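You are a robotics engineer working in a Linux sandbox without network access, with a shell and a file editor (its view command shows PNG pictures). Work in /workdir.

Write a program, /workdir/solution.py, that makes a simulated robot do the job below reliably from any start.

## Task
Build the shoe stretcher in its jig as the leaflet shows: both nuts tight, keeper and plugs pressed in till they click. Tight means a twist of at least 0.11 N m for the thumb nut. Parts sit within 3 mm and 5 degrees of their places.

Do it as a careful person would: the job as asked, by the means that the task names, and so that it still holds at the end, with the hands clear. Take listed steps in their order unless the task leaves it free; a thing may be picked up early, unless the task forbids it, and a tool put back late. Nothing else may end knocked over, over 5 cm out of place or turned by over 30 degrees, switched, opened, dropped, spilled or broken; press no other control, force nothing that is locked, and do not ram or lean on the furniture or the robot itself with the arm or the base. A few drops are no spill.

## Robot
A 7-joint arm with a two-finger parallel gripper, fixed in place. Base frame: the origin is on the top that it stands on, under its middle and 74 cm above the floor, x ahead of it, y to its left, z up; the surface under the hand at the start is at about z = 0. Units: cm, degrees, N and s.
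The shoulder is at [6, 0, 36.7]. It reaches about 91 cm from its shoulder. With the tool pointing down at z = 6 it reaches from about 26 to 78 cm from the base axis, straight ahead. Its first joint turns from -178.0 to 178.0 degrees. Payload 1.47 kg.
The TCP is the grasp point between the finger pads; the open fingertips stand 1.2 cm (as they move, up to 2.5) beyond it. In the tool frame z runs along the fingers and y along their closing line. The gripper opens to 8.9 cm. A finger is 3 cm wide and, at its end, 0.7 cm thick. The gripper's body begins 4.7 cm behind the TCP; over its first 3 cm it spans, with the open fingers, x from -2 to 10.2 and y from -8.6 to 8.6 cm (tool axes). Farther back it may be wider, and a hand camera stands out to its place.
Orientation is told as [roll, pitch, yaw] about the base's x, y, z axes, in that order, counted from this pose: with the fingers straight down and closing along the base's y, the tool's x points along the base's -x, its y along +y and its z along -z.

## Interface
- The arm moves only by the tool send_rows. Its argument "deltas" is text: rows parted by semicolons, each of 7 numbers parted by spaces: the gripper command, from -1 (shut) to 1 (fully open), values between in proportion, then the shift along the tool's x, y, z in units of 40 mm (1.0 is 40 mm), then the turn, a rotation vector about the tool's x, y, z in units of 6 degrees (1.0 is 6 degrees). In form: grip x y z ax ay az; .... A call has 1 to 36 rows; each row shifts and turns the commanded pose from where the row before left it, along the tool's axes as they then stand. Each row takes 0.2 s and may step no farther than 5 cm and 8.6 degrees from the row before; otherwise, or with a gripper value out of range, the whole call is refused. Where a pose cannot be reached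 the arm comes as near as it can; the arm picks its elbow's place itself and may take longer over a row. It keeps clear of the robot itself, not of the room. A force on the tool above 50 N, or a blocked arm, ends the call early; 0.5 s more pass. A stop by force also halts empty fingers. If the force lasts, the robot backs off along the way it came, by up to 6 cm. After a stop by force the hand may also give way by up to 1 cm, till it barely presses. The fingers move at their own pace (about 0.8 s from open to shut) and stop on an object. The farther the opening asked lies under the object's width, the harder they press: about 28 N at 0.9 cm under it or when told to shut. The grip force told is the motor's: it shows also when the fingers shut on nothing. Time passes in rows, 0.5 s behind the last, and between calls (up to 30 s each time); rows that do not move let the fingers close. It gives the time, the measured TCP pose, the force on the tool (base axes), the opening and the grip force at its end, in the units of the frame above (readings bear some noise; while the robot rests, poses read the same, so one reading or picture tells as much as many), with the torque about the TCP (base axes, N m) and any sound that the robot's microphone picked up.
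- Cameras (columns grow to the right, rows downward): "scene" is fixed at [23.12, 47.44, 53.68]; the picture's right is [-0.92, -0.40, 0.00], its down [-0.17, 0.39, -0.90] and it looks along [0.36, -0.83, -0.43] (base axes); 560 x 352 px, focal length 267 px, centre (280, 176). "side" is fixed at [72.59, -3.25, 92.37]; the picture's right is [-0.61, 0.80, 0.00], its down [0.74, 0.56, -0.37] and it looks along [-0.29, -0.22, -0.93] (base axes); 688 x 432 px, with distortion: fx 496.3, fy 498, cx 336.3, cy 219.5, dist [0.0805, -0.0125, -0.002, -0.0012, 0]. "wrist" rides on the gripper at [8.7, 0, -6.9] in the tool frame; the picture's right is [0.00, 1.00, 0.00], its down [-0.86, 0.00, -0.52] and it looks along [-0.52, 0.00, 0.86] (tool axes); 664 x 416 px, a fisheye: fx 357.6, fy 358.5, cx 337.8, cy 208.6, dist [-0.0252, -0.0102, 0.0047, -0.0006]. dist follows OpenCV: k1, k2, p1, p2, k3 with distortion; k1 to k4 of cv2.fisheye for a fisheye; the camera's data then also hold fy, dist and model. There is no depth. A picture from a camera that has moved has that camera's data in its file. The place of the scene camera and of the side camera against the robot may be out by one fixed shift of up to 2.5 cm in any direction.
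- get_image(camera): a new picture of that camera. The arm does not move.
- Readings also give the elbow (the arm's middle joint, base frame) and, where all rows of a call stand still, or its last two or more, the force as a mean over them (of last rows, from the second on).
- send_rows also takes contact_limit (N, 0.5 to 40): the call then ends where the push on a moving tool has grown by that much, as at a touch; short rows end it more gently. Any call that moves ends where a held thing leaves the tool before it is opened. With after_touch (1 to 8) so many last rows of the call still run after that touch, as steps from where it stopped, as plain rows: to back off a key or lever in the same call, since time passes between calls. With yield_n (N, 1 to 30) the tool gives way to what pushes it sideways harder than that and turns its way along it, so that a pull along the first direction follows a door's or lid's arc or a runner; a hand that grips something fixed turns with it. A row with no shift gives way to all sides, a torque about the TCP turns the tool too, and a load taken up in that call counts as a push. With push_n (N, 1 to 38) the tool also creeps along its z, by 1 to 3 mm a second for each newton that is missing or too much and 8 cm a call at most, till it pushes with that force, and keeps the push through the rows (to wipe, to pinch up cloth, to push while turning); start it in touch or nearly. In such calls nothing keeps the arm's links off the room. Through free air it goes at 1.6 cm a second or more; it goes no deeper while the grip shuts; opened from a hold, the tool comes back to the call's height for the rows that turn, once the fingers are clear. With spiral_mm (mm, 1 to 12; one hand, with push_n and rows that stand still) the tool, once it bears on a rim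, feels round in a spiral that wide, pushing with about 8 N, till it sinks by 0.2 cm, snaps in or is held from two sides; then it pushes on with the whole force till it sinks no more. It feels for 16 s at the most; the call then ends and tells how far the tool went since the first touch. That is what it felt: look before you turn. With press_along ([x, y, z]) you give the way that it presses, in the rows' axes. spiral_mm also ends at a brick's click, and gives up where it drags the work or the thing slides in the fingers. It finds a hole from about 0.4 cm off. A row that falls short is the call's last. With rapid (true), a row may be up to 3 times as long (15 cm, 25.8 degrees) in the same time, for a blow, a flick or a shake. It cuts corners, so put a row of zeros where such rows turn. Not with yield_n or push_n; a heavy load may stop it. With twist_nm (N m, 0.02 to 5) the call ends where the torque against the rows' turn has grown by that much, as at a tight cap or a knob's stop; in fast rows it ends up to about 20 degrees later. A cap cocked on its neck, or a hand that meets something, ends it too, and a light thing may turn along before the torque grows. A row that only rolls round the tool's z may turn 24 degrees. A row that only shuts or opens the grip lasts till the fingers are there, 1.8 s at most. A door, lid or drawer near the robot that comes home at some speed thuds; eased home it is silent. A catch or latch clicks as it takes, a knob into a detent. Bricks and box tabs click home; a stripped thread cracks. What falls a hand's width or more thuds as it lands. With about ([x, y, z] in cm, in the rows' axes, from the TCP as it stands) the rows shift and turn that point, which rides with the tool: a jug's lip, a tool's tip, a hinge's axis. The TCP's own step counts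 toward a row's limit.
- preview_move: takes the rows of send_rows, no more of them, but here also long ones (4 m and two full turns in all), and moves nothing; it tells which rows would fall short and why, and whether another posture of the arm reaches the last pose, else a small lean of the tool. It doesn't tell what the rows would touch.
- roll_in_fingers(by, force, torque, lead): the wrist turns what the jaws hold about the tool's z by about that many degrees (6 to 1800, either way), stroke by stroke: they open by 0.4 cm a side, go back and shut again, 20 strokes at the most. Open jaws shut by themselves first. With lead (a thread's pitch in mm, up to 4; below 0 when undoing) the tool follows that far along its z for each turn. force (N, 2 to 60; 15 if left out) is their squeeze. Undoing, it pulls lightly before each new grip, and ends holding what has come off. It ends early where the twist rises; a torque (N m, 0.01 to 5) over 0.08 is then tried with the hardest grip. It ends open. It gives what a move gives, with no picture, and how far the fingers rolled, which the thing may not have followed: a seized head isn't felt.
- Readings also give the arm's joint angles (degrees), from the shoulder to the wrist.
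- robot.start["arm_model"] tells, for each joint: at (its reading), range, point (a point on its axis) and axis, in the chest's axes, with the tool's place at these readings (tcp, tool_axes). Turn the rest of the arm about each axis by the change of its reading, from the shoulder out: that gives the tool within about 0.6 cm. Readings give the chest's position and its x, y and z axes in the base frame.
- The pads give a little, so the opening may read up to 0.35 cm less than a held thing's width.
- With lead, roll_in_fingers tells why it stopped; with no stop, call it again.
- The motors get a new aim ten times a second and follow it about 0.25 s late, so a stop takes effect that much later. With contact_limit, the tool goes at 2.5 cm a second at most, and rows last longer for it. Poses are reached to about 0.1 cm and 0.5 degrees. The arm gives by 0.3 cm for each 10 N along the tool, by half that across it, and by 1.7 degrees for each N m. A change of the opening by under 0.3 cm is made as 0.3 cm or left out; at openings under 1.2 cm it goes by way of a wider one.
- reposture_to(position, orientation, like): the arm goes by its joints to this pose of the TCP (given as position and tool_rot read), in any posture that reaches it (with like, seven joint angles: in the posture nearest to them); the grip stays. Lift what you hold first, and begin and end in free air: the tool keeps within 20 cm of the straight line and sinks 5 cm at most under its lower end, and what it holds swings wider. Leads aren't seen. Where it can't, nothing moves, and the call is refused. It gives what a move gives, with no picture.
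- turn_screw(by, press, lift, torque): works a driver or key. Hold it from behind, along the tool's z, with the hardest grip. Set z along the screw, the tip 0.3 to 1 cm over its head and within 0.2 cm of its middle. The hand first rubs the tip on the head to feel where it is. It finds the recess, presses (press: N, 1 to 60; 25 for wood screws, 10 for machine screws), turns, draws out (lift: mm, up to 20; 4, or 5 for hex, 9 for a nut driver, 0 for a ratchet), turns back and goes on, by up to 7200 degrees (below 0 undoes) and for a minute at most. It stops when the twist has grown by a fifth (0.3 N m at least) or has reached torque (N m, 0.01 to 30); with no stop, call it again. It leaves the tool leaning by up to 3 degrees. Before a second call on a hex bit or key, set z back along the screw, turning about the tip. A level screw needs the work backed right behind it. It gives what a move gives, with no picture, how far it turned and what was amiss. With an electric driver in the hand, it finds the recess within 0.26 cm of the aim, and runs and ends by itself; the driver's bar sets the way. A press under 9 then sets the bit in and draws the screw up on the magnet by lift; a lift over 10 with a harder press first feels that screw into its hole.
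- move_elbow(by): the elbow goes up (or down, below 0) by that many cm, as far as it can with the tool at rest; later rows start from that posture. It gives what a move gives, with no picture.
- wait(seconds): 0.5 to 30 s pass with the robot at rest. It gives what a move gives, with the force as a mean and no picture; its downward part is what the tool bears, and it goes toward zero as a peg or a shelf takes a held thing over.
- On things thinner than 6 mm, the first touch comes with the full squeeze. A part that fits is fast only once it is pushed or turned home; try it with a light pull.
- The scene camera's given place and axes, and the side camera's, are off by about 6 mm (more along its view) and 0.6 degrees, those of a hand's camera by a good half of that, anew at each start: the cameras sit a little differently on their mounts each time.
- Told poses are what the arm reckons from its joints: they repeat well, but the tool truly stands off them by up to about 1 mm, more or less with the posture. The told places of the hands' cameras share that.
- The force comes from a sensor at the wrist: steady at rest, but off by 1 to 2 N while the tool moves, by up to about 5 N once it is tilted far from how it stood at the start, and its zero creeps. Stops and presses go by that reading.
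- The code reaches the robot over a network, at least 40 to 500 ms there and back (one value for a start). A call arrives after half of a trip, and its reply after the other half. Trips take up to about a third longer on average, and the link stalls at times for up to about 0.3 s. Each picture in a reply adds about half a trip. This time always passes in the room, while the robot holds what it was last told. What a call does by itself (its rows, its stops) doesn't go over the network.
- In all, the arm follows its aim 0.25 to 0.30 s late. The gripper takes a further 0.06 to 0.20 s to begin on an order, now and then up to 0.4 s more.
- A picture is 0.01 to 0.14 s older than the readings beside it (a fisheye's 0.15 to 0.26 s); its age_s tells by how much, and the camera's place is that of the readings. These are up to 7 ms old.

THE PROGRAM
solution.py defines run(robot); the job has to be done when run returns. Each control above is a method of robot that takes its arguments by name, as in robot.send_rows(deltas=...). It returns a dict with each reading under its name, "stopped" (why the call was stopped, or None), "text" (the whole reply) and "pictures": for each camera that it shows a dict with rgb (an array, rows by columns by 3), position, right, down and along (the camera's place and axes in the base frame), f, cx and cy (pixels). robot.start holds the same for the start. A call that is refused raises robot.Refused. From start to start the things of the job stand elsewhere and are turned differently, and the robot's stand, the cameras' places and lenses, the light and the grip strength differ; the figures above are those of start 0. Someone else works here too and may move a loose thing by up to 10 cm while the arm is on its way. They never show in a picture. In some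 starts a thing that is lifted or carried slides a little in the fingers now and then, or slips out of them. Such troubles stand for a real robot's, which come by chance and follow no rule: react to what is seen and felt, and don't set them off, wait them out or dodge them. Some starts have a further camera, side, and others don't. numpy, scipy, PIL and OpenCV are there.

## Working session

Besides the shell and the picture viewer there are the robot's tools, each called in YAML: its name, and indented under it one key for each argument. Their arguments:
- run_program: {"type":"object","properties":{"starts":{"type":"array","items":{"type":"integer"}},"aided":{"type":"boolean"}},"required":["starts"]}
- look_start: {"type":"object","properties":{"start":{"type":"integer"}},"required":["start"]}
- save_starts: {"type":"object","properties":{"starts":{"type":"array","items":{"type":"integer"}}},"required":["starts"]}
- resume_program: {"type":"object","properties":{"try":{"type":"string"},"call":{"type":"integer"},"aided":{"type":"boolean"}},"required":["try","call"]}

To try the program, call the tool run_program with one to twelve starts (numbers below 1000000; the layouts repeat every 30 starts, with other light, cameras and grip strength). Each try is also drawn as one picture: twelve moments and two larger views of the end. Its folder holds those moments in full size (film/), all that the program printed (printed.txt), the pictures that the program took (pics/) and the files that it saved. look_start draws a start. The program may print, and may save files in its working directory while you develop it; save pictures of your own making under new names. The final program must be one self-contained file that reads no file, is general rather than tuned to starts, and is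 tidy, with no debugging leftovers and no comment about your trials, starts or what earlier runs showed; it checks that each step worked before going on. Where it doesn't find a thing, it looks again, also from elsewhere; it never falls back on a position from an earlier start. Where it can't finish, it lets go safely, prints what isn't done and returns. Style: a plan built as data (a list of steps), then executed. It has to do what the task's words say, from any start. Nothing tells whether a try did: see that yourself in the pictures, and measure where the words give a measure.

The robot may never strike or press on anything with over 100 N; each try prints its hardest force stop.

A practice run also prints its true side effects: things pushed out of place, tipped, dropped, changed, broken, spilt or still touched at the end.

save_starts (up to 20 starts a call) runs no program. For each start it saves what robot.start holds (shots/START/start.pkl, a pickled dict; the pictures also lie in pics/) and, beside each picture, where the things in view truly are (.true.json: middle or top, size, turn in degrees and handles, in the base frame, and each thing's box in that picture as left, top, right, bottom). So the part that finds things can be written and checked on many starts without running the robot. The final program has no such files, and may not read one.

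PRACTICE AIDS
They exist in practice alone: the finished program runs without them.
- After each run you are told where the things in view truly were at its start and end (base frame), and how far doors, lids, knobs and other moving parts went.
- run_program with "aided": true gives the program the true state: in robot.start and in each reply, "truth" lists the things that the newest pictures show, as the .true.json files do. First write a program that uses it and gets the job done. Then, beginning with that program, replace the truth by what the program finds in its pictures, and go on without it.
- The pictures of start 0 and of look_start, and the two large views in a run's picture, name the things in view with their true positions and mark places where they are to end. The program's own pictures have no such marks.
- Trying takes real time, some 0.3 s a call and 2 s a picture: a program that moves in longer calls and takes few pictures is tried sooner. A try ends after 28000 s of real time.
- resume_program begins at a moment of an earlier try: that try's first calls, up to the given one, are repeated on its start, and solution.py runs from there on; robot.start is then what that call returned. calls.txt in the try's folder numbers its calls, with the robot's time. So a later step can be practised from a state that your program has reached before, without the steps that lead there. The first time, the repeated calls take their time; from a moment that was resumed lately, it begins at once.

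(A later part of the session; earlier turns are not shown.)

```bash
cd /workdir/dev/src; cat 80_build.py
```

```text
# ---------------------------------------------------------------- the plan

@dataclass
class Step:
    """One part to fit. `seat` gives its place from the poses of the `carriers`: the jig or earlier steps' parts.

    Heights over the seat: the part meets its guides at `entry` and is safely in them at `caught`.
    The fingers must have room at one of `drops`, at the first if they can.
    """
    name: str
    shape: Shape
    carriers: tuple
    seat: callable
    finish: str
    entry: float
    caught: float
    drops: tuple = (0.0,)


def at(x, y, z):
    return lambda carrier: flat(*apply(carrier, (x, y, z)), yaw_of(carrier))


def spindle_seat(left, right, heel):
    middle = (apply(left, TOES[1].holes[1]) + apply(right, TOES[-1].holes[1])) / 2
    ahead = middle - heel[:3, 3]
    return flat(*middle[:2], POCKET_FLOOR + 3.38, math.atan2(ahead[1], ahead[0])) @ flat(-9.97, 0)


def link_seat(left, right):
    a, b = apply(left, (5.55, -0.5, 2.78)), apply(right, (5.55, 0.5, 2.78))
    return flat(*(a + b) / 2, math.atan2(b[0] - a[0], a[1] - b[1]))


JIG, LEFT, RIGHT, BACK = 'jig', 'left toe half', 'right toe half', 'heel block'
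PLAN = [
    Step(LEFT, TOES[1], (JIG,), at(6.75, 2.7, POCKET_FLOOR), 'lay', 0.4, 0.24),
    Step(RIGHT, TOES[-1], (JIG,), at(6.75, -2.7, POCKET_FLOOR), 'lay', 0.4, 0.24),
    Step(BACK, HEEL, (JIG,), at(-12.78, 0, POCKET_FLOOR), 'lay', 0.4, 0.24),
    Step('spindle', SPINDLE, (LEFT, RIGHT, BACK), spindle_seat, 'lay', 2.7, 0.35),
    Step('keeper', KEEPER, (BACK,), at(0.9, 0, 3.72), 'press', 0.95, 0.7, (-0.08, 0.4)),
    Step('toe link', LINK, (LEFT, RIGHT), link_seat, 'lay', 1.55, 0.9, (0.4,)),
    Step('left nut', NUT, (LEFT,), at(5.55, -0.5, 3.18), 'screw', 1.15, 0.75, (0.35,)),
    Step('right nut', NUT, (RIGHT,), at(5.55, 0.5, 3.18), 'screw', 1.15, 0.75, (0.35,)),
    Step('left instep plug', PLUG, (LEFT,), at(-3.03, -0.49, 3.3), 'press', 0.9, 0.72, (-0.14, 0.35)),
    Step('right instep plug', PLUG, (RIGHT,), at(-3.03, 0.49, 3.3), 'press', 0.9, 0.72, (-0.14, 0.35)),
    Step('left front plug', PLUG, (LEFT,), at(2.17, -0.1, 1.9), 'press', 0.9, 0.72, (-0.14, 0.35)),
    Step('right front plug', PLUG, (RIGHT,), at(2.17, 0.1, 1.9), 'press', 0.9, 0.72, (-0.14, 0.35)),
]
ATTEMPTS = 7
TAPS = np.r_[[np.zeros(3)], ring(0.15, 0, 6)[[0, 3, 1, 4, 2, 5]], ring(0.29, 0, 10)[[0, 5, 1, 6, 4, 9, 2, 7, 3, 8]]]
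HARDEST_PUSH = 44.0
NUT_TORQUE, NUT_LEAD, NUT_TRAVEL = 0.18, 0.75, 0.45


# ---------------------------------------------------------------- handling things

def squared(held, grip):
    """A thing's pose in the tool's frame once the jaws have centred it and turned it square to them."""
    if grip.around is None:
        across = held[:3, :3] @ grip.across
        swing = np.cross(across, Y * np.sign(across[1]))
    else:
        around = held[:3, :3] @ grip.around
        swing = np.cross(around, unit(around * (1, 0, 1)))
    centre = apply(held, grip.centre)
    return pose(centre * (1, 0, 1), turn(swing)) @ shifted(held, -centre)


class Handler:
    """Picks things up and sets them down. `held` is the pose of `thing` in the tool's frame."""

    def __init__(self, robot):
        self.hand = Hand(robot)
        self.scout = Scout(self.hand)
        self.thing = self.grasp = self.held = None
        self.troubled = []

    @property
    def bench(self):
        return self.scout.bench

    def troubles_at(self, thing):
        return sum(np.linalg.norm(thing.middle - point) < 1.5 for point in self.troubled)

    def take(self, thing, grasp):
        hand, shape, self.thing, self.grasp = self.hand, thing.shape, thing, grasp
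        hand.travel(shifted(grasp.pick, Z * 3.0), grasp.q_pick, self.bench.heights(), grasp.opening)
        seen, agreed = fit(shape, thing.pose, [hand.look()], np.r_[0.06, 0.06, 0.02, 0.002, 0.002, 0.005], (0.3, 0.2, 0.12))
        if agreed < 0.3 and not self.troubles_at(thing):
            raise Trouble('the %s is no longer where it was' % shape.name)
        if agreed >= 0.3:
            grasp.pick, thing.pose = seen @ inv(thing.pose) @ grasp.pick, seen
        hand.follow([shifted(grasp.pick, Z * 1.5)], 1.0)
        if not hand.follow([grasp.pick], 0.5, contact_limit=6) and gap(hand.pose, grasp.pick)[0] > 0.15:
            raise Trouble('the fingers do not come down round the %s' % shape.name)
        hand.set_opening(0)
        if not -0.55 < hand.opening - grasp.grip.width < 0.25:
            hand.set_opening(grasp.opening)
            raise Trouble('the fingers missed the %s' % shape.name)
        self.held = squared(inv(hand.pose) @ thing.pose, grasp.grip)
        hand.load, hand.gripped = apply(self.held, shape.points), hand.opening
        hand.rise(2.0, 1.0)

    def look_in_hand(self):
        """Measures the held thing, which may have slid in the fingers; gives the picture, with the thing left out."""
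        view, shape = self.hand.look(), self.thing.shape
        swing = 0.005 if shape.size > 3.5 else 0.03
        firm, slid = (fit(shape, view.hand @ self.held, [view], spread, reaches, view.hand[:3, :3]) for spread, reaches in (
            (np.r_[0.05, 0.02, 0.05, 0.003, swing, 0.003], (0.3, 0.2, 0.12)),
            (np.r_[0.25, 0.02, 0.4, 0.003, 0.2, 0.003], (0.9, 0.6, 0.4, 0.3, 0.2, 0.12))))
        T = slid[0] if slid[1] > firm[1] + 0.1 else firm[0]
        self.held = inv(view.hand) @ T
        self.hand.load = apply(self.held, shape.points)
        view.cover([apply(T, piece) for piece, _ in shape.pieces])
        return view

    def let_go(self, opening):
        self.thing.pose = self.hand.pose @ self.held
        self.hand.set_opening(opening)

    def set_down(self, put, q, opening):
        self.hand.travel(shifted(put, Z * 1.8), q, self.bench.heights(self.thing))
        self.hand.touch(shifted(put, -Z * 0.1), 4)
        self.let_go(opening)
        self.hand.rise(3.0)

    def put_aside(self, thing, suits=None):
        """Lays a freshly measured thing on the free table, more upright if it can, and so that it `suits` there."""
        chain, heights, tilt = self.hand.chain, self.bench.heights(thing), np.degrees(tilt_of(thing.pose))
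        choices = []
        for rest in sorted(thing.shape.rests, key=lambda rest: (rest > tilt + 20, rest)):
            goals = lay_bys(self.bench, thing, rest, chain.shoulder)
            for _ in range(6):
                grasp = choose_grasp(chain, heights, thing, goals, rough=True, lean=rad(72)) if len(goals) else None
                if grasp is None:
                    break
                goal = grasp.put @ inv(grasp.pick) @ thing.pose
                choices.append(grasp)
                if suits is None or suits(goal):
                    choices = [grasp]
                    break
                goals = goals[abs(goals[:, :3, :3] - goal[:3, :3]).max((1, 2)) > 0.1]
            if choices and choices[0] is grasp:
                break
        if not choices:
            self.thing = thing
            raise Trouble('no way to take the %s' % thing.shape.name)
        self.take(thing, choices[0])
        self.set_down(choices[0].put, choices[0].q_put, choices[0].release)

    def free_hand(self):
        """Puts what the hand holds back where it came from, or else down where it is, and lifts the hand."""
        hand = self.hand
        try:
            hand.rise(3.5)
            if hand.gripped:
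                self.set_down(self.grasp.pick, self.grasp.q_pick, self.grasp.opening)
        except Trouble:
            if hand.gripped:
                hand.gripped = 0.0
                hand.touch(shifted(hand.aim, -Z * hand.aim[2, 3]), 4)
                self.let_go(hand.opening + 0.8)
                hand.rise(3.5)

    def recover(self):
        """After a trouble: frees the hand, forgets where the thing in work was, and looks round for it."""
        self.free_hand()
        bench, thing, self.thing = self.bench, self.thing, None
        if thing and thing in bench.things and not thing.fitted:
            self.troubled.append(thing.middle)
            bench.things.remove(thing)
            spot = self.hand.pose[:3, 3] * (1, 1, 0)
            views = self.scout.pictures(spot, 2, (30, 36, 43), (25, 15, 35, 45))
            bench.notice_big(views)
            bench.notice_small(views, spot, 12)


# ---------------------------------------------------------------- doing the steps

class Builder(Handler):
    """Carries out the plan's steps. `fitted` holds each step's part from when it is in its guides."""

    def __init__(self, robot):
        super().__init__(robot)
        self.fitted = {}

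    def seat(self, step):
        return step.seat(*(self.bench.jig if name == JIG else self.fitted[name].pose for name in step.carriers))

    def remeasure(self, names, views, shift):
        """Refines the poses of the jig or of wooden parts in their pockets, which may have moved by about `shift`."""
        for name in names:
            if name == JIG:
                self.bench.jig = fit_jig(views, self.bench.jig, (0.2, 0.12))
            else:
                part = self.fitted[name]
                T = fit(self.bench.exposed(part), part.pose, views, shift * np.r_[1, 1, 0.7, 1e-3, 1e-3, 0.06], (0.3, 0.2, 0.12))[0]
                part.pose = flat(*T[:2, 3], POCKET_FLOOR, yaw_of(T))

    def grasp_for(self, step, thing, *ignored):
        heights, goals = self.bench.heights(thing, *ignored), equivalents(step.shape, self.seat(step))
        for drop in step.drops:
            grasp = choose_grasp(self.hand.chain, heights, thing, goals, drop=drop, lean=rad(50))
            if grasp:
                return grasp
        return None

    def litter(self, step):
        """Loose parts that are in a step's way: all that lie on the jig while the big parts go in, later those on the seat."""
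        seat = Thing(step.shape, self.seat(step))
        return [thing for thing in self.bench.on_jig() if thing.shape is not step.shape and self.troubles_at(thing) < 2
                and (step.shape.size > 3.5 or seat.distance(thing.middle) < thing.shape.size)]

    def prepare(self, step):
        """Clears what is in the way and brings the step's part where it can be taken; gives the part and the grasp."""
        bench = self.bench
        for _ in range(12):
            litter = self.litter(step)
            if litter:
                if self.scout.inspect(litter[0]) and litter[0] in self.litter(step):
                    self.put_aside(litter[0])
                continue
            thing = self.scout.find(step.shape, lambda things: min(things, key=self.troubles_at))
            grasp = self.grasp_for(step, thing)
            if grasp:
                return thing, grasp
            others = [t for t in bench.things if t.shape.grips and not t.fitted and t is not thing]
            grasp = self.grasp_for(step, thing, *others)
            if grasp:
                fingers = apply(np.array([grasp.pick, grasp.put]), finger_points(grasp.opening)).reshape(-1, 3)
                thing = min(others, key=lambda t: t.distance(fingers).min())
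                if self.scout.inspect(thing):
                    self.put_aside(thing)
            else:
                self.put_aside(thing, lambda goal: self.grasp_for(step, Thing(thing.shape, goal), thing))
        raise Trouble('the %s cannot be got at' % step.name)

    def slide_in(self, step, put):
        """Lowers a big part, and feels round with it if it stops short; tells whether it is in its guides."""
        hand = self.hand
        hand.follow([shifted(put, Z * (step.entry + 0.45))], 1.0)
        hand.touch(shifted(put, -Z * 0.25))
        if hand.pose[2, 3] - put[2, 3] > step.caught:
            hand.feel_round()
        return hand.pose[2, 3] - put[2, 3] < step.caught + 0.05

    def tap_in(self, step, put):
        """Sets a small part down at one spot after another round its place; tells whether it sank into its guides."""
        hand, heights, spots = self.hand, [], shifted(put, TAPS @ turn(Z * yaw_of(put)).T)

        def tap(spot):
            if heights:
                hand.rise(max(heights) + 0.15 - heights[-1])
            hand.follow([shifted(spot, Z * (max(heights, default=step.entry) + 0.4))], 0.5)
            hand.touch(shifted(spot, -Z * 0.25), step=0.15)
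            heights.append(hand.pose[2, 3] - put[2, 3])

        for spot in spots:
            tap(spot)
            sunk = max(step.caught, max(heights) - (step.entry - step.caught) * 0.8)
            if min(heights) < sunk <= heights[-1]:
                tap(spots[np.argmin(heights)])
                return heights[-1] < sunk + 0.04
            if heights[-1] < sunk or heights[-1] > step.entry + 0.5:
                break
        return heights[-1] < sunk

    def insert(self, step):
        """Brings the held part into its guides; gives the tool's pose for the part in its seat."""
        hand, put = self.hand, self.grasp.put
        hand.travel(shifted(put, Z * (step.entry + 1.6)), self.grasp.q_put, self.bench.heights(self.thing))
        for _ in range(3):
            self.remeasure(step.carriers, [self.look_in_hand()], 0.08)
            put = nearest_like(step.shape, self.seat(step), hand.pose @ self.held) @ inv(self.held)
            if gap(put, self.grasp.put)[1] > rad(25):
                raise Trouble('the %s has turned in the fingers' % step.name)
            hand.follow([shifted(put, Z * (step.entry + 1.0))], 1.0)
            if (self.slide_in if step.shape.size > 3.5 else self.tap_in)(step, put):
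                return put
            hand.rise(0.6)
            hand.follow([shifted(put, Z * (step.entry + 2.2))], 1.0)
        raise Trouble('the %s does not go into its place' % step.name)

    def place(self, step):
        """Fetches a step's part and leaves it in its guides, pressed in if that is asked and the fingers have room."""
        self.take(*self.prepare(step))
        put = self.insert(step)
        if step.finish == 'press':
            self.hand.bear_down(HARDEST_PUSH, put[2, 3] + self.grasp.drop - 0.02)
        self.let_go(self.grasp.release)
        self.thing.fitted, self.fitted[step.name] = True, self.thing
        self.thing.home = step.finish == 'lay' or step.finish == 'press' and self.hand.clicked
        self.hand.rise(3.0)

    def press(self, step, part):
        """Presses a part that stands in its holes with the shut fingertips; tells whether it is felt to be home."""
        hand, seat = self.hand, self.seat(step)
        top = np.r_[part.middle[:2], seat[2, 3] + step.shape.points[:, 2].max()]
        tool, q = choose_push(hand.chain, self.bench.heights(part), top, seat[:3, 1])
        hand.travel(shifted(tool, Z * 2.4), q, self.bench.heights())
        hand.set_opening(0)
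        load = hand.bear_down(HARDEST_PUSH, tool[2, 3] - 0.4) if hand.touch(shifted(tool, -Z * 0.35)) else 0.0
        home = hand.clicked or load > HARDEST_PUSH - 5 and hand.pose[2, 3] - tool[2, 3] < 0.15
        hand.rise(3.0)
        return home

    def screw(self, step, part):
        """Runs a nut that stands on its stud down, and tells whether it is tight."""
        hand, seat, grip = self.hand, self.seat(step), NUT.grips[0]
        height = np.clip(part.middle[2] - 0.5 - seat[2, 3], 0, NUT_TRAVEL)
        point = np.r_[part.middle[:2], seat[2, 3] + 0.2 + tip_depth(grip.width)]
        tools = pose(point, hand_axes(HEADINGS))
        q, costs = arm_cost(hand.chain, tools, grip.width, self.bench.heights())
        best = (costs + abs(q[:, 6])).argmin()
        hand.travel(shifted(tools[best], Z * 3.0), q[best], self.bench.heights(), grip.width + 1.2)
        stops = 0
        for _ in range(7):
            upright = pose(point + Z * height, hand_axes(yaw_of(hand.pose @ pose(rotation=DOWN))))
            hand.follow([upright], 0.5, contact_limit=6)
            rolled, tight = hand.roll(720, NUT_TORQUE, NUT_LEAD)
            height = max(height - 0.1 * NUT_LEAD * rolled / 360, 0)
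            stops = stops + 1 if tight and rolled < 30 else int(tight)
            if stops == 2 or not (rolled or tight):
                break
        hand.rise(3.0)
        hand.unwind()
        return stops == 2

    def check(self, step):
        """Looks at a step's part, and raises Trouble unless it is home in its seat."""
        part, views = self.fitted[step.name], []
        wooden, fast = step.shape in LEAST_SCORE, part.home and step.finish != 'lay'
        for distances, slants in (((18, 22, 27), (35, 25, 45)), ((24, 28, 32), (45, 20, 55))):
            views += self.scout.pictures(part.middle, 2, np.add(distances, step.shape.size / 2), slants)
            self.remeasure([name for name in step.carriers if name != JIG], views, 0.15)
            seat = nearest_like(step.shape, self.seat(step), part.pose)
            T, agreed = fit(step.shape, seat, views, np.r_[0.5, 0.5, 0.5, [0.02 if step.shape.size > 3.5 else 0.1] * 3])
            off, angle = apply(T, step.shape.centre) - apply(seat, step.shape.centre), gap(T, seat)[1]
            guided = agreed > 0.45 and np.linalg.norm(off[:2]) < 0.3 and angle < rad(4 if step.finish == 'lay' else 15)
            if guided and off[2] < 0.27 and part.home:
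                part.pose = flat(*T[:2, 3], POCKET_FLOOR, yaw_of(T)) if wooden else seat
                return
            if guided and not part.home:
                break
        if fast and not guided:
            return
        part.pose, part.home, self.thing = T, False, part
        if not guided or step.finish == 'lay':
            part.fitted = False
            del self.fitted[step.name]
        raise Trouble('the %s is not home' % step.name)

    def do(self, step):
        if step.name not in self.fitted:
            self.place(step)
        part = self.fitted[step.name]
        if not part.home:
            part.home = {'press': self.press, 'screw': self.screw}[step.finish](step, part)
        self.check(step)

    def persist(self, action):
        """Tries an action until it works; gives the last trouble if it never does."""
        for _ in range(ATTEMPTS):
            try:
                return action()
            except (Trouble, self.hand.robot.Refused) as trouble:
                last = trouble
            with suppress(Trouble, self.hand.robot.Refused):
                self.recover()
        return last


def run(robot):
    builder, left = Builder(robot), list(PLAN)
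    trouble = builder.persist(builder.scout.survey)
    while left and not trouble:
        trouble = builder.persist(lambda: builder.do(left[0]))
        left = left if trouble else left[1:]
    builder.free_hand()
    builder.hand.rise(6.0)
    if trouble:
        print('Stopped: %s. Not done: %s.' % (trouble, ', '.join(step.name for step in left)))
    else:
        print('The shoe stretcher is built.')
```

```bash
cd /workdir/dev/src; cat 35_shapes.py; cat ../debug.py; cat ../ld.py; cat ../sm; cat ../lg
```

```text
# ---------------------------------------------------------------- the things' shapes

@dataclass
class Grip:
    """A place to pinch a thing. The jaws close along `across`, or in any direction square to `around`.

    The fingertips reach one of `depths` beyond the centre. A `rough` grip only serves to shift the thing.
    """
    centre: tuple
    width: float
    pieces: tuple
    across: np.ndarray = None
    around: np.ndarray = None
    depths: tuple = (0.6, 0.4, 0.25)
    rough: float = 0.0


@dataclass(eq=False)
class Shape:
    """Convex pieces with the colour that outlines them, dark holes that face up, and points of known colour."""
    name: str
    pieces: list
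    centre: tuple
    holes: np.ndarray = field(default_factory=lambda: np.zeros((0, 3)))
    samples: list = field(default_factory=list)
    grips: list = field(default_factory=list)
    creases: list = field(default_factory=list)
    rests: tuple = (0,)
    round: bool = False
    alike: list = field(default_factory=lambda: [np.eye(4)])

    def __post_init__(self):
        self.centre, self.holes = np.array(self.centre, float), np.array(self.holes, float)
        self.points = np.concatenate([piece for piece, _ in self.pieces])
        self.size = np.linalg.norm(self.points - self.centre, axis=1).max()
        self.colour = self.pieces[0][1]

    @cached_property
    def faces(self):
        """The face planes of each piece."""
        return [np.unique(ConvexHull(piece).equations.round(4), axis=0) for piece, _ in self.pieces]


HALF_TURNS = [np.eye(4), flat(0, 0, 0, np.pi)]


def lying(*levels, count=16):
    """A round piece about the x axis, from (radius, x) pairs."""
    return turned(*levels, count=count)[:, [2, 0, 1]]


def toe_shape(side):
    """A toe half; its rounded side faces side * y."""
    def section(x, top):
        width = np.interp(x, [-8.25, 0.5, 2.1, 3.7, 4.7, 5.7, 6.75, 7.45, 8.25], [2.6, 3.55, 3.6, 3.47, 3.29, 2.95, 2.35, 1.66, 0.4])
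        return [(x, side * (y - 1.8), z) for y, z in
                [(0, 0), (width, 0), (width, top - 1.2), (0.88 * width, top - 0.35), (0.62 * width, top), (0, top)]]

    def loft(*stations):
        return np.concatenate([section(x, top) for x, top in stations]), None

    mirror = np.array([1, side, 1])
    stud = np.array([5.55, -0.5, 0]) * mirror
    top = np.r_[box((-7.6, -5.4), (-1.3, -0.2), [2.6]), box((-4.1, -1.9), (-1.3, 0), [4.0]), box((1.2, 3.4, 4.6), (-1.3, 0.6), [2.6])]
    return Shape('toe half', [loft((-8.25, 2.6), (0.5, 2.6), (2.1, 2.6), (3.7, 2.6), (4.7, 2.6), (5.7, 2.6), (6.95, 2.6), (8.25, 1.8)),
                              loft((-4.75, 4.0), (-1.35, 4.0), (0.75, 2.6)),
                              (turned((0.21, 2.6), (0.21, 4.3), count=8, at=stud), 'steel')],
                 (-0.7, -0.2 * side, 1.5), np.array([(-3.03, -0.49, 4.07), (-6.43, -0.59, 2.67), (2.17, -0.1, 2.67)]) * mirror,
                 [(top * mirror, 'wood', 1.0)],
                 [Grip((2.0, 0, 1.25), 3.6, (0, 1), across=Y),
                  Grip((-2.6, -0.15 * side, 1.6), 3.3, (0, 1), across=Y, rough=0.3),
                  Grip((-6.0, -0.35 * side, 1.3), 3.0, (0, 1), across=Y, rough=1.5),
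                  Grip(stud + Z * 3.6, 0.42, (2,), around=Z, rough=3.0)])


def heel_shape():
    back = ring(2.7, 0, 24)[6:19]
    top = box((-1.3, -0.2, 2.1), (-1.9, -1.1, 1.1, 1.9), [4.5])
    return Shape('heel block', [(prism(np.r_[back, [(2.7, -2.7, 0), (2.7, 2.7, 0)]], 0, 4.55), None)], (0.3, 0, 2.2),
                 [(0.9, 1.6, 4.57), (0.9, -1.6, 4.57)],
                 [(top, 'wood', 1.2), (box((3.3, 3.8), (-2, -1, 1, 2), [4.5]), 'wood', -0.3),
                  (box((-1.5, -0.5, 0.5, 1.5), [0], [4.5]), 'spot', 0.3)],
                 [Grip((1.0, 0, 3.0), 5.4, (0,), across=Y, depths=(1.2, 0.4)),
                  Grip((0, 0, 2.2), 5.4, (0,), across=X, depths=(1.0, 0.4))])


def spindle_shape():
    yoke = np.array([(8.0, -0.85), (9.25, -2.9), (10.8, -2.9), (10.8, 2.9), (9.25, 2.9), (8.0, 0.85)])
    cuts = np.r_[np.linspace(-7.7, 0.3, 5), np.linspace(1.4, 8.0, 5)]
    rod = [(lying((0.41, a), (0.41, b), count=12), 'steel') for a, b in zip(cuts, cuts[1:]) if b != 1.4]
    pins = [(turned((0.27, -0.6), (0.27, -1.2), (0.17, -1.45), count=8, at=(9.9, y)), None) for y in (-2.1, 2.1)]
    return Shape('spindle', [(lying((0.95, -10.8), (1.25, -10.5), (1.25, -8.6), (0.7, -7.7)), 'red'),
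                             (lying((1.48, 0.35), (1.48, 1.35), count=20), 'brass'), (prism(yoke, 0.6, 0.6), 'steel'),
                             (prism(yoke, -0.6, 0.55), None)] + rod + pins, (0.85, 0, 0),
                 samples=[(box([-9.4], [0], [0]), 'red', 1.0), (box([0.85], (-0.9, 0, 0.9), [0]), 'brass', 1.5),
                          (box((-6, -4, -2, 3, 5, 7), [0], [0]), 'steel', 1.0), (box((9.3, 10.3), (-2.2, -1, 1, 2.2), [0.6]), 'steel', 1.0)],
                 grips=[Grip((x, 0, 0), 1.0, tuple(range(4, 12)), around=X, depths=(0.9, 0.5), rough=max(0, -0.3 * x))
                        for x in (3.3, 4.8, -1.7, -3.5, -5.3)])


def link_shape():
    end = ring(0.9, 0, 20)[:11]
    outline = np.r_[end + 2.2 * Y, -end - 2.2 * Y]
    return Shape('toe link', [(prism(outline, 0.3, 0.4), 'steel'), (prism(outline, 0, 0.3), None)], (0, 0, 0.2),
                 [(0, 2.2, 0.36), (0, -2.2, 0.36)], alike=HALF_TURNS,
                 grips=[Grip((0, 0, 0.2), 1.8, (0, 1), across=X, depths=(0.45, 0.3, 0.1)),
                        Grip((0, 0, 0.2), 6.2, (0, 1), across=Y, depths=(0.45, 0.3, 0.1), rough=1.0)])


TOES = {side: toe_shape(side) for side in (1, -1)}
HEEL, SPINDLE, LINK = heel_shape(), spindle_shape(), link_shape()
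KEEPER = Shape('keeper', [(box((-0.88, 0.88), (-2.26, 2.26), (0.94, 1.63)), 'brass')]
               + [(turned((0.27, 0.94), (0.27, 0.25), (0.12, 0), count=10, at=(0, y)), 'brass') for y in (-1.6, 1.6)],
               (0, 0, 1.25), creases=[box((-0.88, 0.88), (-2.26, 2.26), [z])[[0, 1, 3, 2]] for z in (0.94, 1.63)],
               rests=(0, 53, 90, 180), alike=HALF_TURNS,
               grips=[Grip((0, 0, 1.28), 1.8, (0, 1, 2), across=X, depths=(0.5, 0.35, 0.22)),
                      Grip((0, 0, 1.28), 4.6, (0, 1, 2), across=Y, depths=(0.5, 0.35, 0.22))])
NUT = Shape('thumb nut', [(turned((0.76, 0), (0.85, 0.09), (0.85, 0.91), (0.76, 1.0)), 'brass')], (0, 0, 0.5), [(0, 0, 1.0)],
            creases=[ring(r, z, 20) for r in (0.8, 0.27) for z in (0, 1.0)], rests=(0, 90), round=True,
            alike=[np.eye(4), pose(Z, DOWN)], grips=[Grip((0, 0, 0.5), 1.7, (0,), around=Z, depths=(0.3, 0.15, 0.55))])
PLUG = Shape('plug', [(turned((0.93, 0.93), (0.92, 1.66), (0.66, 1.9), (0.05, 2.0)), 'black'),
                      (turned((0.28, 0.93), (0.28, 0.3), (0.15, 0), count=10), 'black')], (0, 0, 1.35),
             creases=[ring(0.93, 0.93, 20), ring(0.92, 1.66, 20)], rests=(0, 51, 93, 143, 171, 180), round=True,
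             grips=[Grip((0, 0, 1.3), 1.86, (0, 1), around=Z, depths=(0.5, 0.3, 0.18))])
SPACER, KNURLED_NUT, SLEEVE = (Shape(name, [(turned((radius, 0), (radius, top)), colour)], (0, 0, top / 2), round=True)
                               for name, radius, top, colour in [('spacer', 1.35, 1.35, 'brass'), ('knurled nut', 1.7, 1.4, 'black'),
                                                                 ('sleeve', 2.8, 5.0, 'red')])
BOARD = Shape('parts board', [(box((-21.75, 21.75), (-6.75, 6.75), (0.75, 0.8)), 'wood')]
              + [(box(x, y, (0.8, top)), None) for x, y, top in [
                  ((-19.35, -2.15), (3.8, 5.6), 2.1), ((-11.25, -9.25), (-4.7, -1.7), 2.55), ((0.65, 2.75), (-4.4, -2.0), 2.4),
                  ((8.1, 9.4), (-1.15, 1.7), 1.7), ((17.9, 19.25), (-2.05, 2.65), 2.1)]], (0, 0, 0.8),
              [(x, 4.72, 2.15) for x in (-18.55, -13.35, -8.15, -2.95)] + [(18.6, y, 2.15) for y in (-1.27, 1.93)],
              [(np.r_[box(np.arange(-21, 22, 3), (-6.1, 6.1), [0.8]), box((-21, 21), np.arange(-6, 7), [0.8])], 'wood', 1.0),
               (np.r_[box(np.arange(-21, 22, 3), (-7.6, 7.4), [0.8]), box((-22.6, 22.6), np.arange(-6, 7), [0.8])], 'wood', -1.0)])
LEAN = turn(X * rad(63))
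LEAFLET = Shape('leaflet', [(box((-21, 21), (0, 9), [0]) @ LEAN.T, 'steel')], (0, 0, 0), samples=[
    (np.r_[box(np.arange(-20, 21, 2), [0.6], [0]), box((-20.4, 20.4), np.arange(1, 9), [0])] @ LEAN.T, 'steel', 1.0),
    (np.r_[box(np.arange(-20, 21, 2), [-0.6], [0]), box((-21.8, 21.8), np.arange(1, 9), [0])] @ LEAN.T, 'steel', -1.0)])




# ================================================================ DEV ONLY
import pickle, time, traceback, functools, os
np.set_printoptions(precision=2, suppress=True, linewidth=200)
LOG = open('log.txt', 'w'); DATA = dict(views=[], events=[]); STATE = dict(b=None, calls=0, depth=0, t0=time.process_time())
def log(*a): print('  ' * STATE['depth'] + ' '.join(str(x) for x in a), file=LOG, flush=True)
def show_pose(T):
    b = STATE['b'].scout.bench
    P = T if b is None else inv(b.jig) @ T
    return '%s y%.1f t%.1f' % (P[:3, 3], np.degrees(yaw_of(P)), np.degrees(tilt_of(P)))
def brief(x):
    if isinstance(x, np.ndarray): return show_pose(x) if x.shape == (4, 4) else str(x) if x.size < 8 else 'arr%s' % (x.shape,)
    if isinstance(x, Thing): return '<%s %s s%.2f>' % (x.shape.name, show_pose(x.pose), x.score)
    if isinstance(x, (Shape, Step)): return x.name
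    if isinstance(x, View): return 'v%d' % x.index
    if isinstance(x, Grasp): return '<grasp c%.2f w%.1f open %.1f/%.1f lean %.0f/%.0f q%s>' % (x.cost, x.grip.width, x.opening, x.release, 180 - np.degrees(tilt_of(x.pick)), 180 - np.degrees(tilt_of(x.put)), np.degrees(x.q_pick).round())
    if isinstance(x, (list, tuple)): return '(' + ', '.join(brief(v) for v in x) + ')'
    if isinstance(x, (float, np.floating)): return '%.2f' % x
    if isinstance(x, (str, int, bool, type(None), np.bool_)): return str(x)
    return ''
def traced(owner, name, dump=False):
    f = owner[name] if isinstance(owner, dict) else getattr(owner, name)
    @functools.wraps(f)
    def g(*a, **k):
        name == 'choose_grasp' or log('>', name, *[brief(x) if not isinstance(x, (Grasp, np.ndarray)) else '' for x in a], '[call %d, t %.0f]' % (STATE['calls'], STATE['b'].hand.reply['clock']))
        if dump:
            b = STATE['b'].bench
            DATA['events'].append(dict(name=name, view=len(DATA['views']), things=[(t.shape.name, t.shape is TOES[-1], t.pose.copy(), t.fitted, t in a) for t in b.things], jig=b.jig, board=b.board, leaflet=b.leaflet))
        STATE['depth'] += 1
        try: r = f(*a, **k)
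        except Trouble as e: log('TROUBLE', e); raise
        finally: STATE['depth'] -= 1
        if name in ('inspect', 'choose_grasp', 'screw', 'press'): log('<', name, brief(r), *[brief(x) + truth_of(x) for x in a if isinstance(x, Thing) and name == 'inspect'])
        return r
    owner.__setitem__(name, g) if isinstance(owner, dict) else setattr(owner, name, g)
def truth_of(t):
    if not STATE.get('truth'): return ''
    c = apply(t.pose, (t.shape.points.min(0) + t.shape.points.max(0)) / 2)
    u = min(STATE['truth'], key=lambda u: np.linalg.norm(c - u['centre']))
    return ' TRUE %s d%s dyaw %.1f tilt %s' % (u['name'], c - u['centre'], np.degrees(wrap(yaw_of(t.pose) - rad(u['yaw']))), u['tilt'])
_look = Hand.look
def look(self):
    v = _look(self); v.index = len(DATA['views']); d = STATE['last']; STATE['truth'] = d.get('truth')
    p = dict(d['pictures']['wrist']); p['rgb'] = cv2.imencode('.png', np.uint8(p['rgb']))[1]
    DATA['views'].append(dict(tag='', pic=p, hand=v.hand, opening=v.opening, truth=d.get('truth'), joints=self.joints))
    log('view', v.index, 'q', np.degrees(self.joints).round())
    return v
Hand.look = look
_fit = fit
def fit(shape, T, views, *a, **k):
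    r = _fit(shape, T, views, *a, **k)
    import sys
    if sys._getframe(1).f_code.co_name not in ('find_small', 'find_by_holes', 'find_spindle', 'fit_spindle', 'levelled', '<listcomp>'):
        log('fit', shape.name, brief(views), 'moved', apply(r[0], shape.centre) - apply(T, shape.centre), np.degrees(turn_of(r[0][:3, :3] @ T[:3, :3].T)), 'agreed %.2f' % r[1], '->', show_pose(r[0]), truth_of(Thing(shape, r[0])).replace(' TRUE ', 'T ') if sys._getframe(1).f_code.co_name != '<genexpr>' else '')
        DATA['events'].append(dict(name='fit', shape=shape.name, right=shape.name == 'toe half' and shape.centre[1] > 0, views=[v.index for v in views], before=T, after=r[0], by=sys._getframe(1).f_code.co_name))
    return r
class Spy:
    def __init__(self, robot): self.r = robot; self.start = robot.start; self.Refused = robot.Refused
    def __getattr__(self, name):
        def call(**k):
            STATE['calls'] += 1; d = STATE['last'] = getattr(self.r, name)(**k)
            opts = {a: b for a, b in k.items() if a not in ('deltas', 'press_along')}
            extra = [key for key in d if key not in ('position', 'tool_rot', 'ft_force', 'wrist_torque', 'width', 'finger_force', 'joint angles', 'elbow', 'clock', 'stopped', 'text', 'pictures', 'truth', 'chest position', 'chest axes', 'mean force', 'stops so far') and 'joints allow' not in key and 'stopped in' not in key]
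            if name != 'get_image' and (opts or d.get('stopped') or extra):
                log('#%d' % STATE['calls'], name, opts if name != 'reposture_to' else '', 'p%s q%s F%s M%s w%.2f' % (d['position'], np.int32(d['joint angles']), d['ft_force'], d['wrist_torque'], d['width']), (d['stopped'] or '').replace("the force on the tool changed by as much as was asked; the commanded pose now lies on the row's line, as far along as the tool got", 'TOUCH').replace('; the commanded pose is now the measured one', ''), {x: d[x] for x in extra} or '',
                    *[l for l in d['text'].splitlines() if l.split(':')[0] not in d and l.strip() and l != d['stopped'] and 'joints allow' not in l])
            return d
        return call
for n in ('take', 'put_aside', 'recover', 'set_down'): traced(Handler, n)
for n in ('insert', 'press', 'screw', 'check', 'do'): traced(Builder, n)
def after(owner, name, tell):
    f = getattr(owner, name)
    def g(self, *a, **k):
        r = f(self, *a, **k); tell(self, r, *a); return r
    setattr(owner, name, g)
after(Hand, 'touch', lambda h, r, goal, *a: log('touch', r, h.pose[:3, 3] - goal[:3, 3]))
after(Hand, 'feel_round', lambda h, r: log('spiral', h.pose[:3, 3] - STATE['b'].grasp.put[:3, 3]))
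after(Hand, 'bear_down', lambda h, r, most, floor: log('pushed %.0f N clicked %s over floor %.2f' % (r, h.clicked, h.pose[2, 3] - floor)))
after(Handler, 'look_in_hand', lambda b, r: log('in hand', truth_of(Thing(b.thing.shape, b.hand.pose @ b.held))))
traced(Scout, 'inspect', True); traced(Scout, 'survey'); traced(globals(), 'choose_grasp')
_fit_jig = fit_jig
def fit_jig(views, jig, *a):
    r = _fit_jig(views, jig, *a); log('jig moved', r[:2, 3] - jig[:2, 3], np.degrees(wrap(yaw_of(r) - yaw_of(jig))).round(2)); return r
_init = Builder.__init__
def init(self, robot): _init(self, robot); STATE['b'] = self
Builder.__init__ = init
for n in ('notice_big', 'notice_small'):
    def wrapn(f, n=n):
        def g(self, *a, **k):
            before = list(self.things); f(self, *a, **k)
            for t in before:
                if t not in self.things: log(n, '-', brief(t))
            for t in self.things:
                if t not in before: log(n, '+', brief(t), truth_of(t) if len(a[0]) < 3 else '')
        return g
    setattr(Bench, n, wrapn(getattr(Bench, n)))
_run = globals().get('main', run)
def run(robot):
    try: _run(Spy(robot))
    except Exception: traceback.print_exc(file=LOG); print('CRASH', traceback.format_exc().splitlines()[-1])
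    b = STATE['b']; DATA.update(mount=b.hand.lens.mount, gains=b.hand.lens.gains, arm={k: robot.start[k] for k in ('arm_model', 'chest position')})
    if b.bench: DATA.update(jig=b.bench.jig, board=b.bench.board, leaflet=b.bench.leaflet)
    pickle.dump(DATA, open('data.pkl', 'wb')); log('end calls %d views %d clock %.0f cpu %.0f' % (STATE['calls'], len(DATA['views']), b.hand.reply['clock'], time.process_time() - STATE['t0']))
import pickle, glob, sys, time, os
for f in sorted(glob.glob('/workdir/dev/src/*.py')): exec(compile(open(f).read(), f, 'exec'))
np.set_printoptions(precision=3, suppress=True, linewidth=200)
def load(run):
    d = pickle.load(open(f'/workdir/runs/{run}/data.pkl', 'rb')); m = Lens(); vs = []
    for r in d['views']:
        v = View(r['pic'], r['hand'], r['opening'], m); v.tag = r['tag']; v.raw = r; vs.append(v)
    return vs, d
def show(ims, cols, sc=1.0, name='o'):
    ims = [np.ascontiguousarray(np.clip(i, 0, 255).astype(np.uint8)) for i in ims]
    ims = [np.dstack([i] * 3) if i.ndim == 2 else i for i in ims]
    if sc != 1: ims = [cv2.resize(i, None, fx=sc, fy=sc, interpolation=cv2.INTER_CUBIC if sc > 1 else cv2.INTER_AREA) for i in ims]
    while len(ims) % cols: ims.append(ims[0] * 0)
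    cv2.imwrite(f'/workdir/dev/{name}.png', np.vstack([np.hstack(ims[i:i + cols]) for i in range(0, len(ims), cols)])[:, :, ::-1])
def crop(v, P, half=40, sc=4):
    u = v.project(np.array(P, float)); g = np.stack(np.meshgrid(*[(np.arange(2 * half * sc) + .5) / sc - half] * 2), -1) + u
    return cv2.remap(v.rgb, np.float32(g), None, cv2.INTER_CUBIC), lambda px: (px - u + half) * sc - .5
def truths(d):
    T = {}
    for r in d['views']:
        for t in r['truth'] or []: T[(t['name'], tuple(t['centre']))] = t
    return list(T.values())
def cal(run, tags=None):
    vs, d = load(run); d['J'] = calibrate([v for v in vs if v.tag in tags] if tags else vs, d['jig'], vs[0].lens); return vs, d
def dots(im, px, col=(255, 0, 0), r=1):
    for p in np.atleast_2d(px): cv2.circle(im, tuple(int(round(c * 16)) for c in p), r * 16, col, -1, cv2.LINE_AA, 4)
def tpose(t): return flat(*t['centre'][:2], t['foot_top_z'][0], rad(t['yaw']))
def ortho(v, T, xr, yr, sc=50, plane='z', at=0.0):
    a = np.arange(xr[0], xr[1], 1 / sc); b = np.arange(yr[1], yr[0], -1 / sc); A, B = np.meshgrid(a, b); C = A * 0 + at
    P = np.stack(dict(z=[A, B, C], y=[A, C, B], x=[C, A, B])[plane], -1)
    im = cv2.remap(v.rgb, np.float32(v.project(P @ T[:3, :3].T + T[:3, 3])), None, cv2.INTER_CUBIC)
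    im = np.ascontiguousarray(np.clip(im * 1.15, 0, 255).astype(np.uint8))
    for x in range(math.ceil(xr[0]), math.ceil(xr[1])):
        for y in range(math.ceil(yr[0]), math.ceil(yr[1])):
            cv2.drawMarker(im, (int((x - xr[0]) * sc), int((yr[1] - y) * sc)), (0, 255, 255) if x and y else (255, 0, 255), cv2.MARKER_CROSS, 5)
    return im
def fullcrop(v, pts, size=(640, 400), pad=12):
    u = v.project(pts); c = (u.min(0) + u.max(0)) / 2; sc = min(np.array(size) / (u.max(0) - u.min(0) + 2 * pad))
    g = (np.stack(np.meshgrid(np.arange(size[0]), np.arange(size[1])), -1) - np.array(size) / 2) / sc + c
    im = np.ascontiguousarray(np.clip(cv2.remap(v.rgb, np.float32(g), None, cv2.INTER_CUBIC) * 1.15, 0, 255).astype(np.uint8))
    return im, lambda px: (px - c) * sc + np.array(size) / 2
def aimed(v, T):
    return min(T, key=lambda t: np.linalg.norm(v.project(np.array(t['centre'])) - v.centre) + 1e4 * (t['name'] not in v.tag))
RUNS = sorted(r.split('/')[-2] for r in glob.glob('/workdir/runs/00[789]_*/data.pkl') if '008_start8' not in r)
def floor_of(J,B):
    f=Heights(); f.add(apply(J,prism(JIG_OUTLINE,0,JIG_TOP)))
    for p in POCKETS: f.add(apply(J,prism(p,0,0)),POCKET_FLOOR,True)
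    for p,_ in BOARD.pieces: f.add(apply(B,p))
    for h in BOARD.holes: f.add(apply(B,h+ring(.45,0,8)),1.0,True)
    return f
def err(T,t,c=(0,0,0)): return np.r_[apply(T,c)[:2]-t['centre'][:2],apply(T,c)[2]-t['centre'][2],np.degrees(wrap(yaw_of(T)-rad(t['yaw']))),np.degrees(tilt_of(T))-t['tilt']].round(2)
def scene(r):
    vs,d=cal(r); J=d['J']; T=truths(d); sv=[v for v in vs if v.tag in('survey','over','jig')]
    B=find_fixture(BOARD,J,sv,np.arange(2,12,.7),np.arange(12.5,18,.5)); L=find_fixture(LEAFLET,J,sv,np.arange(-10,6,1.),np.arange(21,29,.5))
    f=floor_of(J,B); S,q=find_spindle(sv,lambda p:np.hypot(*apply(inv(J),p)[:,:2].T)<32)
    return vs,d,J,T,sv,B,L,f,S
def draw(im, to, v, sh, P, col=(255,0,255)):
    for p,c in sh.pieces:
        cv2.polylines(im,[np.int32(16*cv2.convexHull(np.float32(to(v.project(apply(P,p))))))],True,col,1,cv2.LINE_AA,4)
    return im
def tile(v,sh,P,half=1.9,size=120,layer=None,c=None):
    c=apply(P,sh.centre) if c is None else c; h=max(half,sh.size*1.15)*v.scale(c); u=v.project(c); sc=size/2/h
    g=np.float32((np.stack(np.meshgrid(*[np.arange(size)]*2),-1)-size/2)/sc+u); to=lambda px:(px-u)*sc+size/2
    im=np.ascontiguousarray(np.clip(cv2.remap(v.rgb,g,None,cv2.INTER_CUBIC)*1.3,0,255).astype(np.uint8))
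    m=np.dstack([cv2.remap(np.float32(v.layer(layer or sh.colour or 'wood')),g,None,cv2.INTER_LINEAR)*200]*3).astype(np.uint8)
    return [im,draw(np.ascontiguousarray(m),to,v,sh,P)]
SHAPES={s.name:s for s in (HEEL,SPINDLE,LINK,KEEPER,NUT,PLUG,SPACER,KNURLED_NUT,SLEEVE,BOARD,LEAFLET)}
def shape_of(n,right): return TOES[-1 if right else 1] if n=='toe half' else SHAPES[n]
def reload(run):
    run=glob.glob(f'/workdir/runs/*{run}')[0] if not os.path.exists(f'/workdir/runs/{run}') else f'/workdir/runs/{run}'
    d=pickle.load(open(run+'/data.pkl','rb')); m=Lens(d['mount'],d['gains']); vs=[]
    if 'jig' in d: m.pockets=[apply(d['jig'],prism(p,POCKET_FLOOR,JIG_TOP)) for p in POCKETS]
    for r in d['views']:
        p=dict(r['pic']); p['rgb']=cv2.imdecode(p['rgb'],1); v=View(p,r['hand'],r['opening'],m); v.raw=r; vs.append(v)
    return vs,d
def rebench(d,e):
    b=Bench(e['jig'],e['board'],e['leaflet']); me=None
    for n,right,P,fitted,own in e['things']:
        b.things.append(Thing(shape_of(n,right),P,1.0,fitted)); me=b.things[-1] if own else me
    return b,me
def overlay(v,sh,P,size=(480,320),whole=False):
    pts=apply(P,sh.points); u=v.project(pts); keep=(u>-50).all(1)&(u<v.size+50).all(1)
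    im,to=fullcrop(v,pts[keep] if keep.any() else pts,size,25)
    draw(im,to,v,sh,P)
    for h in sh.holes: cv2.polylines(im,[np.int32(16*to(v.project(apply(P,h+ring(.33,0,16)))))],True,(0,255,255),1,cv2.LINE_AA,4)
    return im
def scatter(sets,xr,yr,size=(600,480),gx=10,gy=20):
    im=np.full((size[1],size[0],3),255.)
    for (x,y),col in sets:
        H=np.histogram2d(y,x,bins=(size[1]//3,size[0]//3),range=(yr,xr))[0][::-1]; a=cv2.resize(np.clip(np.log1p(H)/np.log1p(H.max())*1.3,0,1),size,interpolation=cv2.INTER_NEAREST)[...,None]
        im=im*(1-a*(1-np.array(col)/255))
    im=np.ascontiguousarray(np.uint8(im))
    for x in np.arange(math.ceil(xr[0]/gx)*gx,xr[1],gx): X_=int((x-xr[0])/(xr[1]-xr[0])*size[0]); cv2.line(im,(X_,0),(X_,size[1]),(190,190,190)); cv2.putText(im,'%g'%round(x,2),(X_,size[1]-4),0,.35,(0,0,0))
    for y in np.arange(math.ceil(yr[0]/gy)*gy,yr[1],gy): Y_=size[1]-int((y-yr[0])/(yr[1]-yr[0])*size[1]); cv2.line(im,(0,Y_),(size[0],Y_),(190,190,190)); cv2.putText(im,'%g'%round(y,2),(2,Y_),0,.35,(0,0,0))
    return im
#!/usr/bin/env python
# sm RUN... : one line per attempt at a step
import sys, glob, re
for run in sys.argv[1:]:
    for d in sorted(glob.glob('/workdir/runs/*%s' % run) or glob.glob('/workdir/runs/%s*' % run)):
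        print('==', d.split('/')[-1]); out = []; last = ''; g = ''; seen = set(); chk = ''
        def flush():
            global chk
            if out: print(' '.join(out + [chk])[:420])
            out.clear(); seen.clear(); chk = ''
        for l in open(d + '/log.txt'):
            s = l.strip(); nums = lambda t: [float(x) for x in re.findall(r'-?\d+\.?\d*(?:e-?\d+)?', t)]
            if s.startswith('> do'): flush(); out.append(re.sub(r'> do +(.*) \[call (\d+).*', r'\1#\2:', s).replace(' half', '').replace(' plug', 'P').replace('left ', 'L').replace('right ', 'R'))
            elif s.startswith('< inspect False'): out.append('gone(%s)' % re.search(r'<([a-z ]+) \[', s).group(1).split()[-1])
            elif s.startswith('< choose_grasp <'): g = re.sub(r'.*c([\d.]+) .*lean (\S+) .*', r'c\1 l\2', s)
            elif s.startswith('> put_aside'): out.append('ASIDE(%s t%.0f)' % (re.search(r'<([a-z ]+) \[', s).group(1).split()[-1], float(re.search(r' t([\d.]+) s', s).group(1))))
            elif s.startswith('> insert'): out.append(g.split()[-1])
            elif s.startswith('in hand') and 'TRUE' in s:
                v = nums(s[s.index('d['):])
                if max(map(abs, v[:3])) > 0.17 or 2 < v[4] < 178: out.append('HAND%s t%d' % (v[:3], v[4]))
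            elif s.startswith('touch'): out.append('T%.2f' % (nums(s)[-1] - 0.25) if 'True' in s else 'T-')
            elif s.startswith('spiral'): out.append('SP%s' % nums(s))
            elif s.startswith('pushed'): out.append('%dN%s' % (nums(s)[0], '*' if 'True' in s else ' noclick %.2f' % nums(s)[-1]))
            elif s.startswith('> press'): out.append('PRESS')
            elif 'roll_in_fingers' in s: out.append('r%d%s' % (float((re.search(r"rolled': (-?[\d.]+)", s) or [0, 0])[1]), '!' if 'twist' in s else ''))
            elif s.startswith('> check'): last = 'check'
            elif s.startswith('fit') and last == 'check': v = nums(s[s.index('moved'):]); chk = '| chk %s a%.2f' % (v[:3], v[6])
            elif s.startswith('TROUBLE') and s not in seen: seen.add(s); out.append('!!' + s[8:70])
            elif 'passed its limit' in s: out.append('FORCE' + re.search(r'at (\d+) N', s).group(1) + s.split()[0])
            elif 'SHORT' in s: out.append('short' + s.split()[0])
            elif s.startswith(('end calls', 'Traceback')) or 'Error' in s: flush(); print(s[:200])
            if s.startswith(('> do', '> recover')): last = ''
        flush()
#!/bin/bash
# lg RUN [from-pattern] [lines] [width]
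f=$(ls -d /workdir/runs/*$1 | tail -1)/log.txt
sed "s/'stops so far': '[^']*',\? \?//; s/'stops so far': \[[^]]*\],\? \?//; s/'stops so far': [0-9]*,\? \?//; s/ {}$//; s/out of reach, approached as far as the arm can/SHORT/" $f | grep -v '^ *view\|send_rows {} p[^]]*] q[^]]*] F[^]]*] M[^]]*] w[0-9.]* *$' | sed -n "/${2:-> do}/,\$p" | cut -c1-${4:-230} | head -${3:-80}
```

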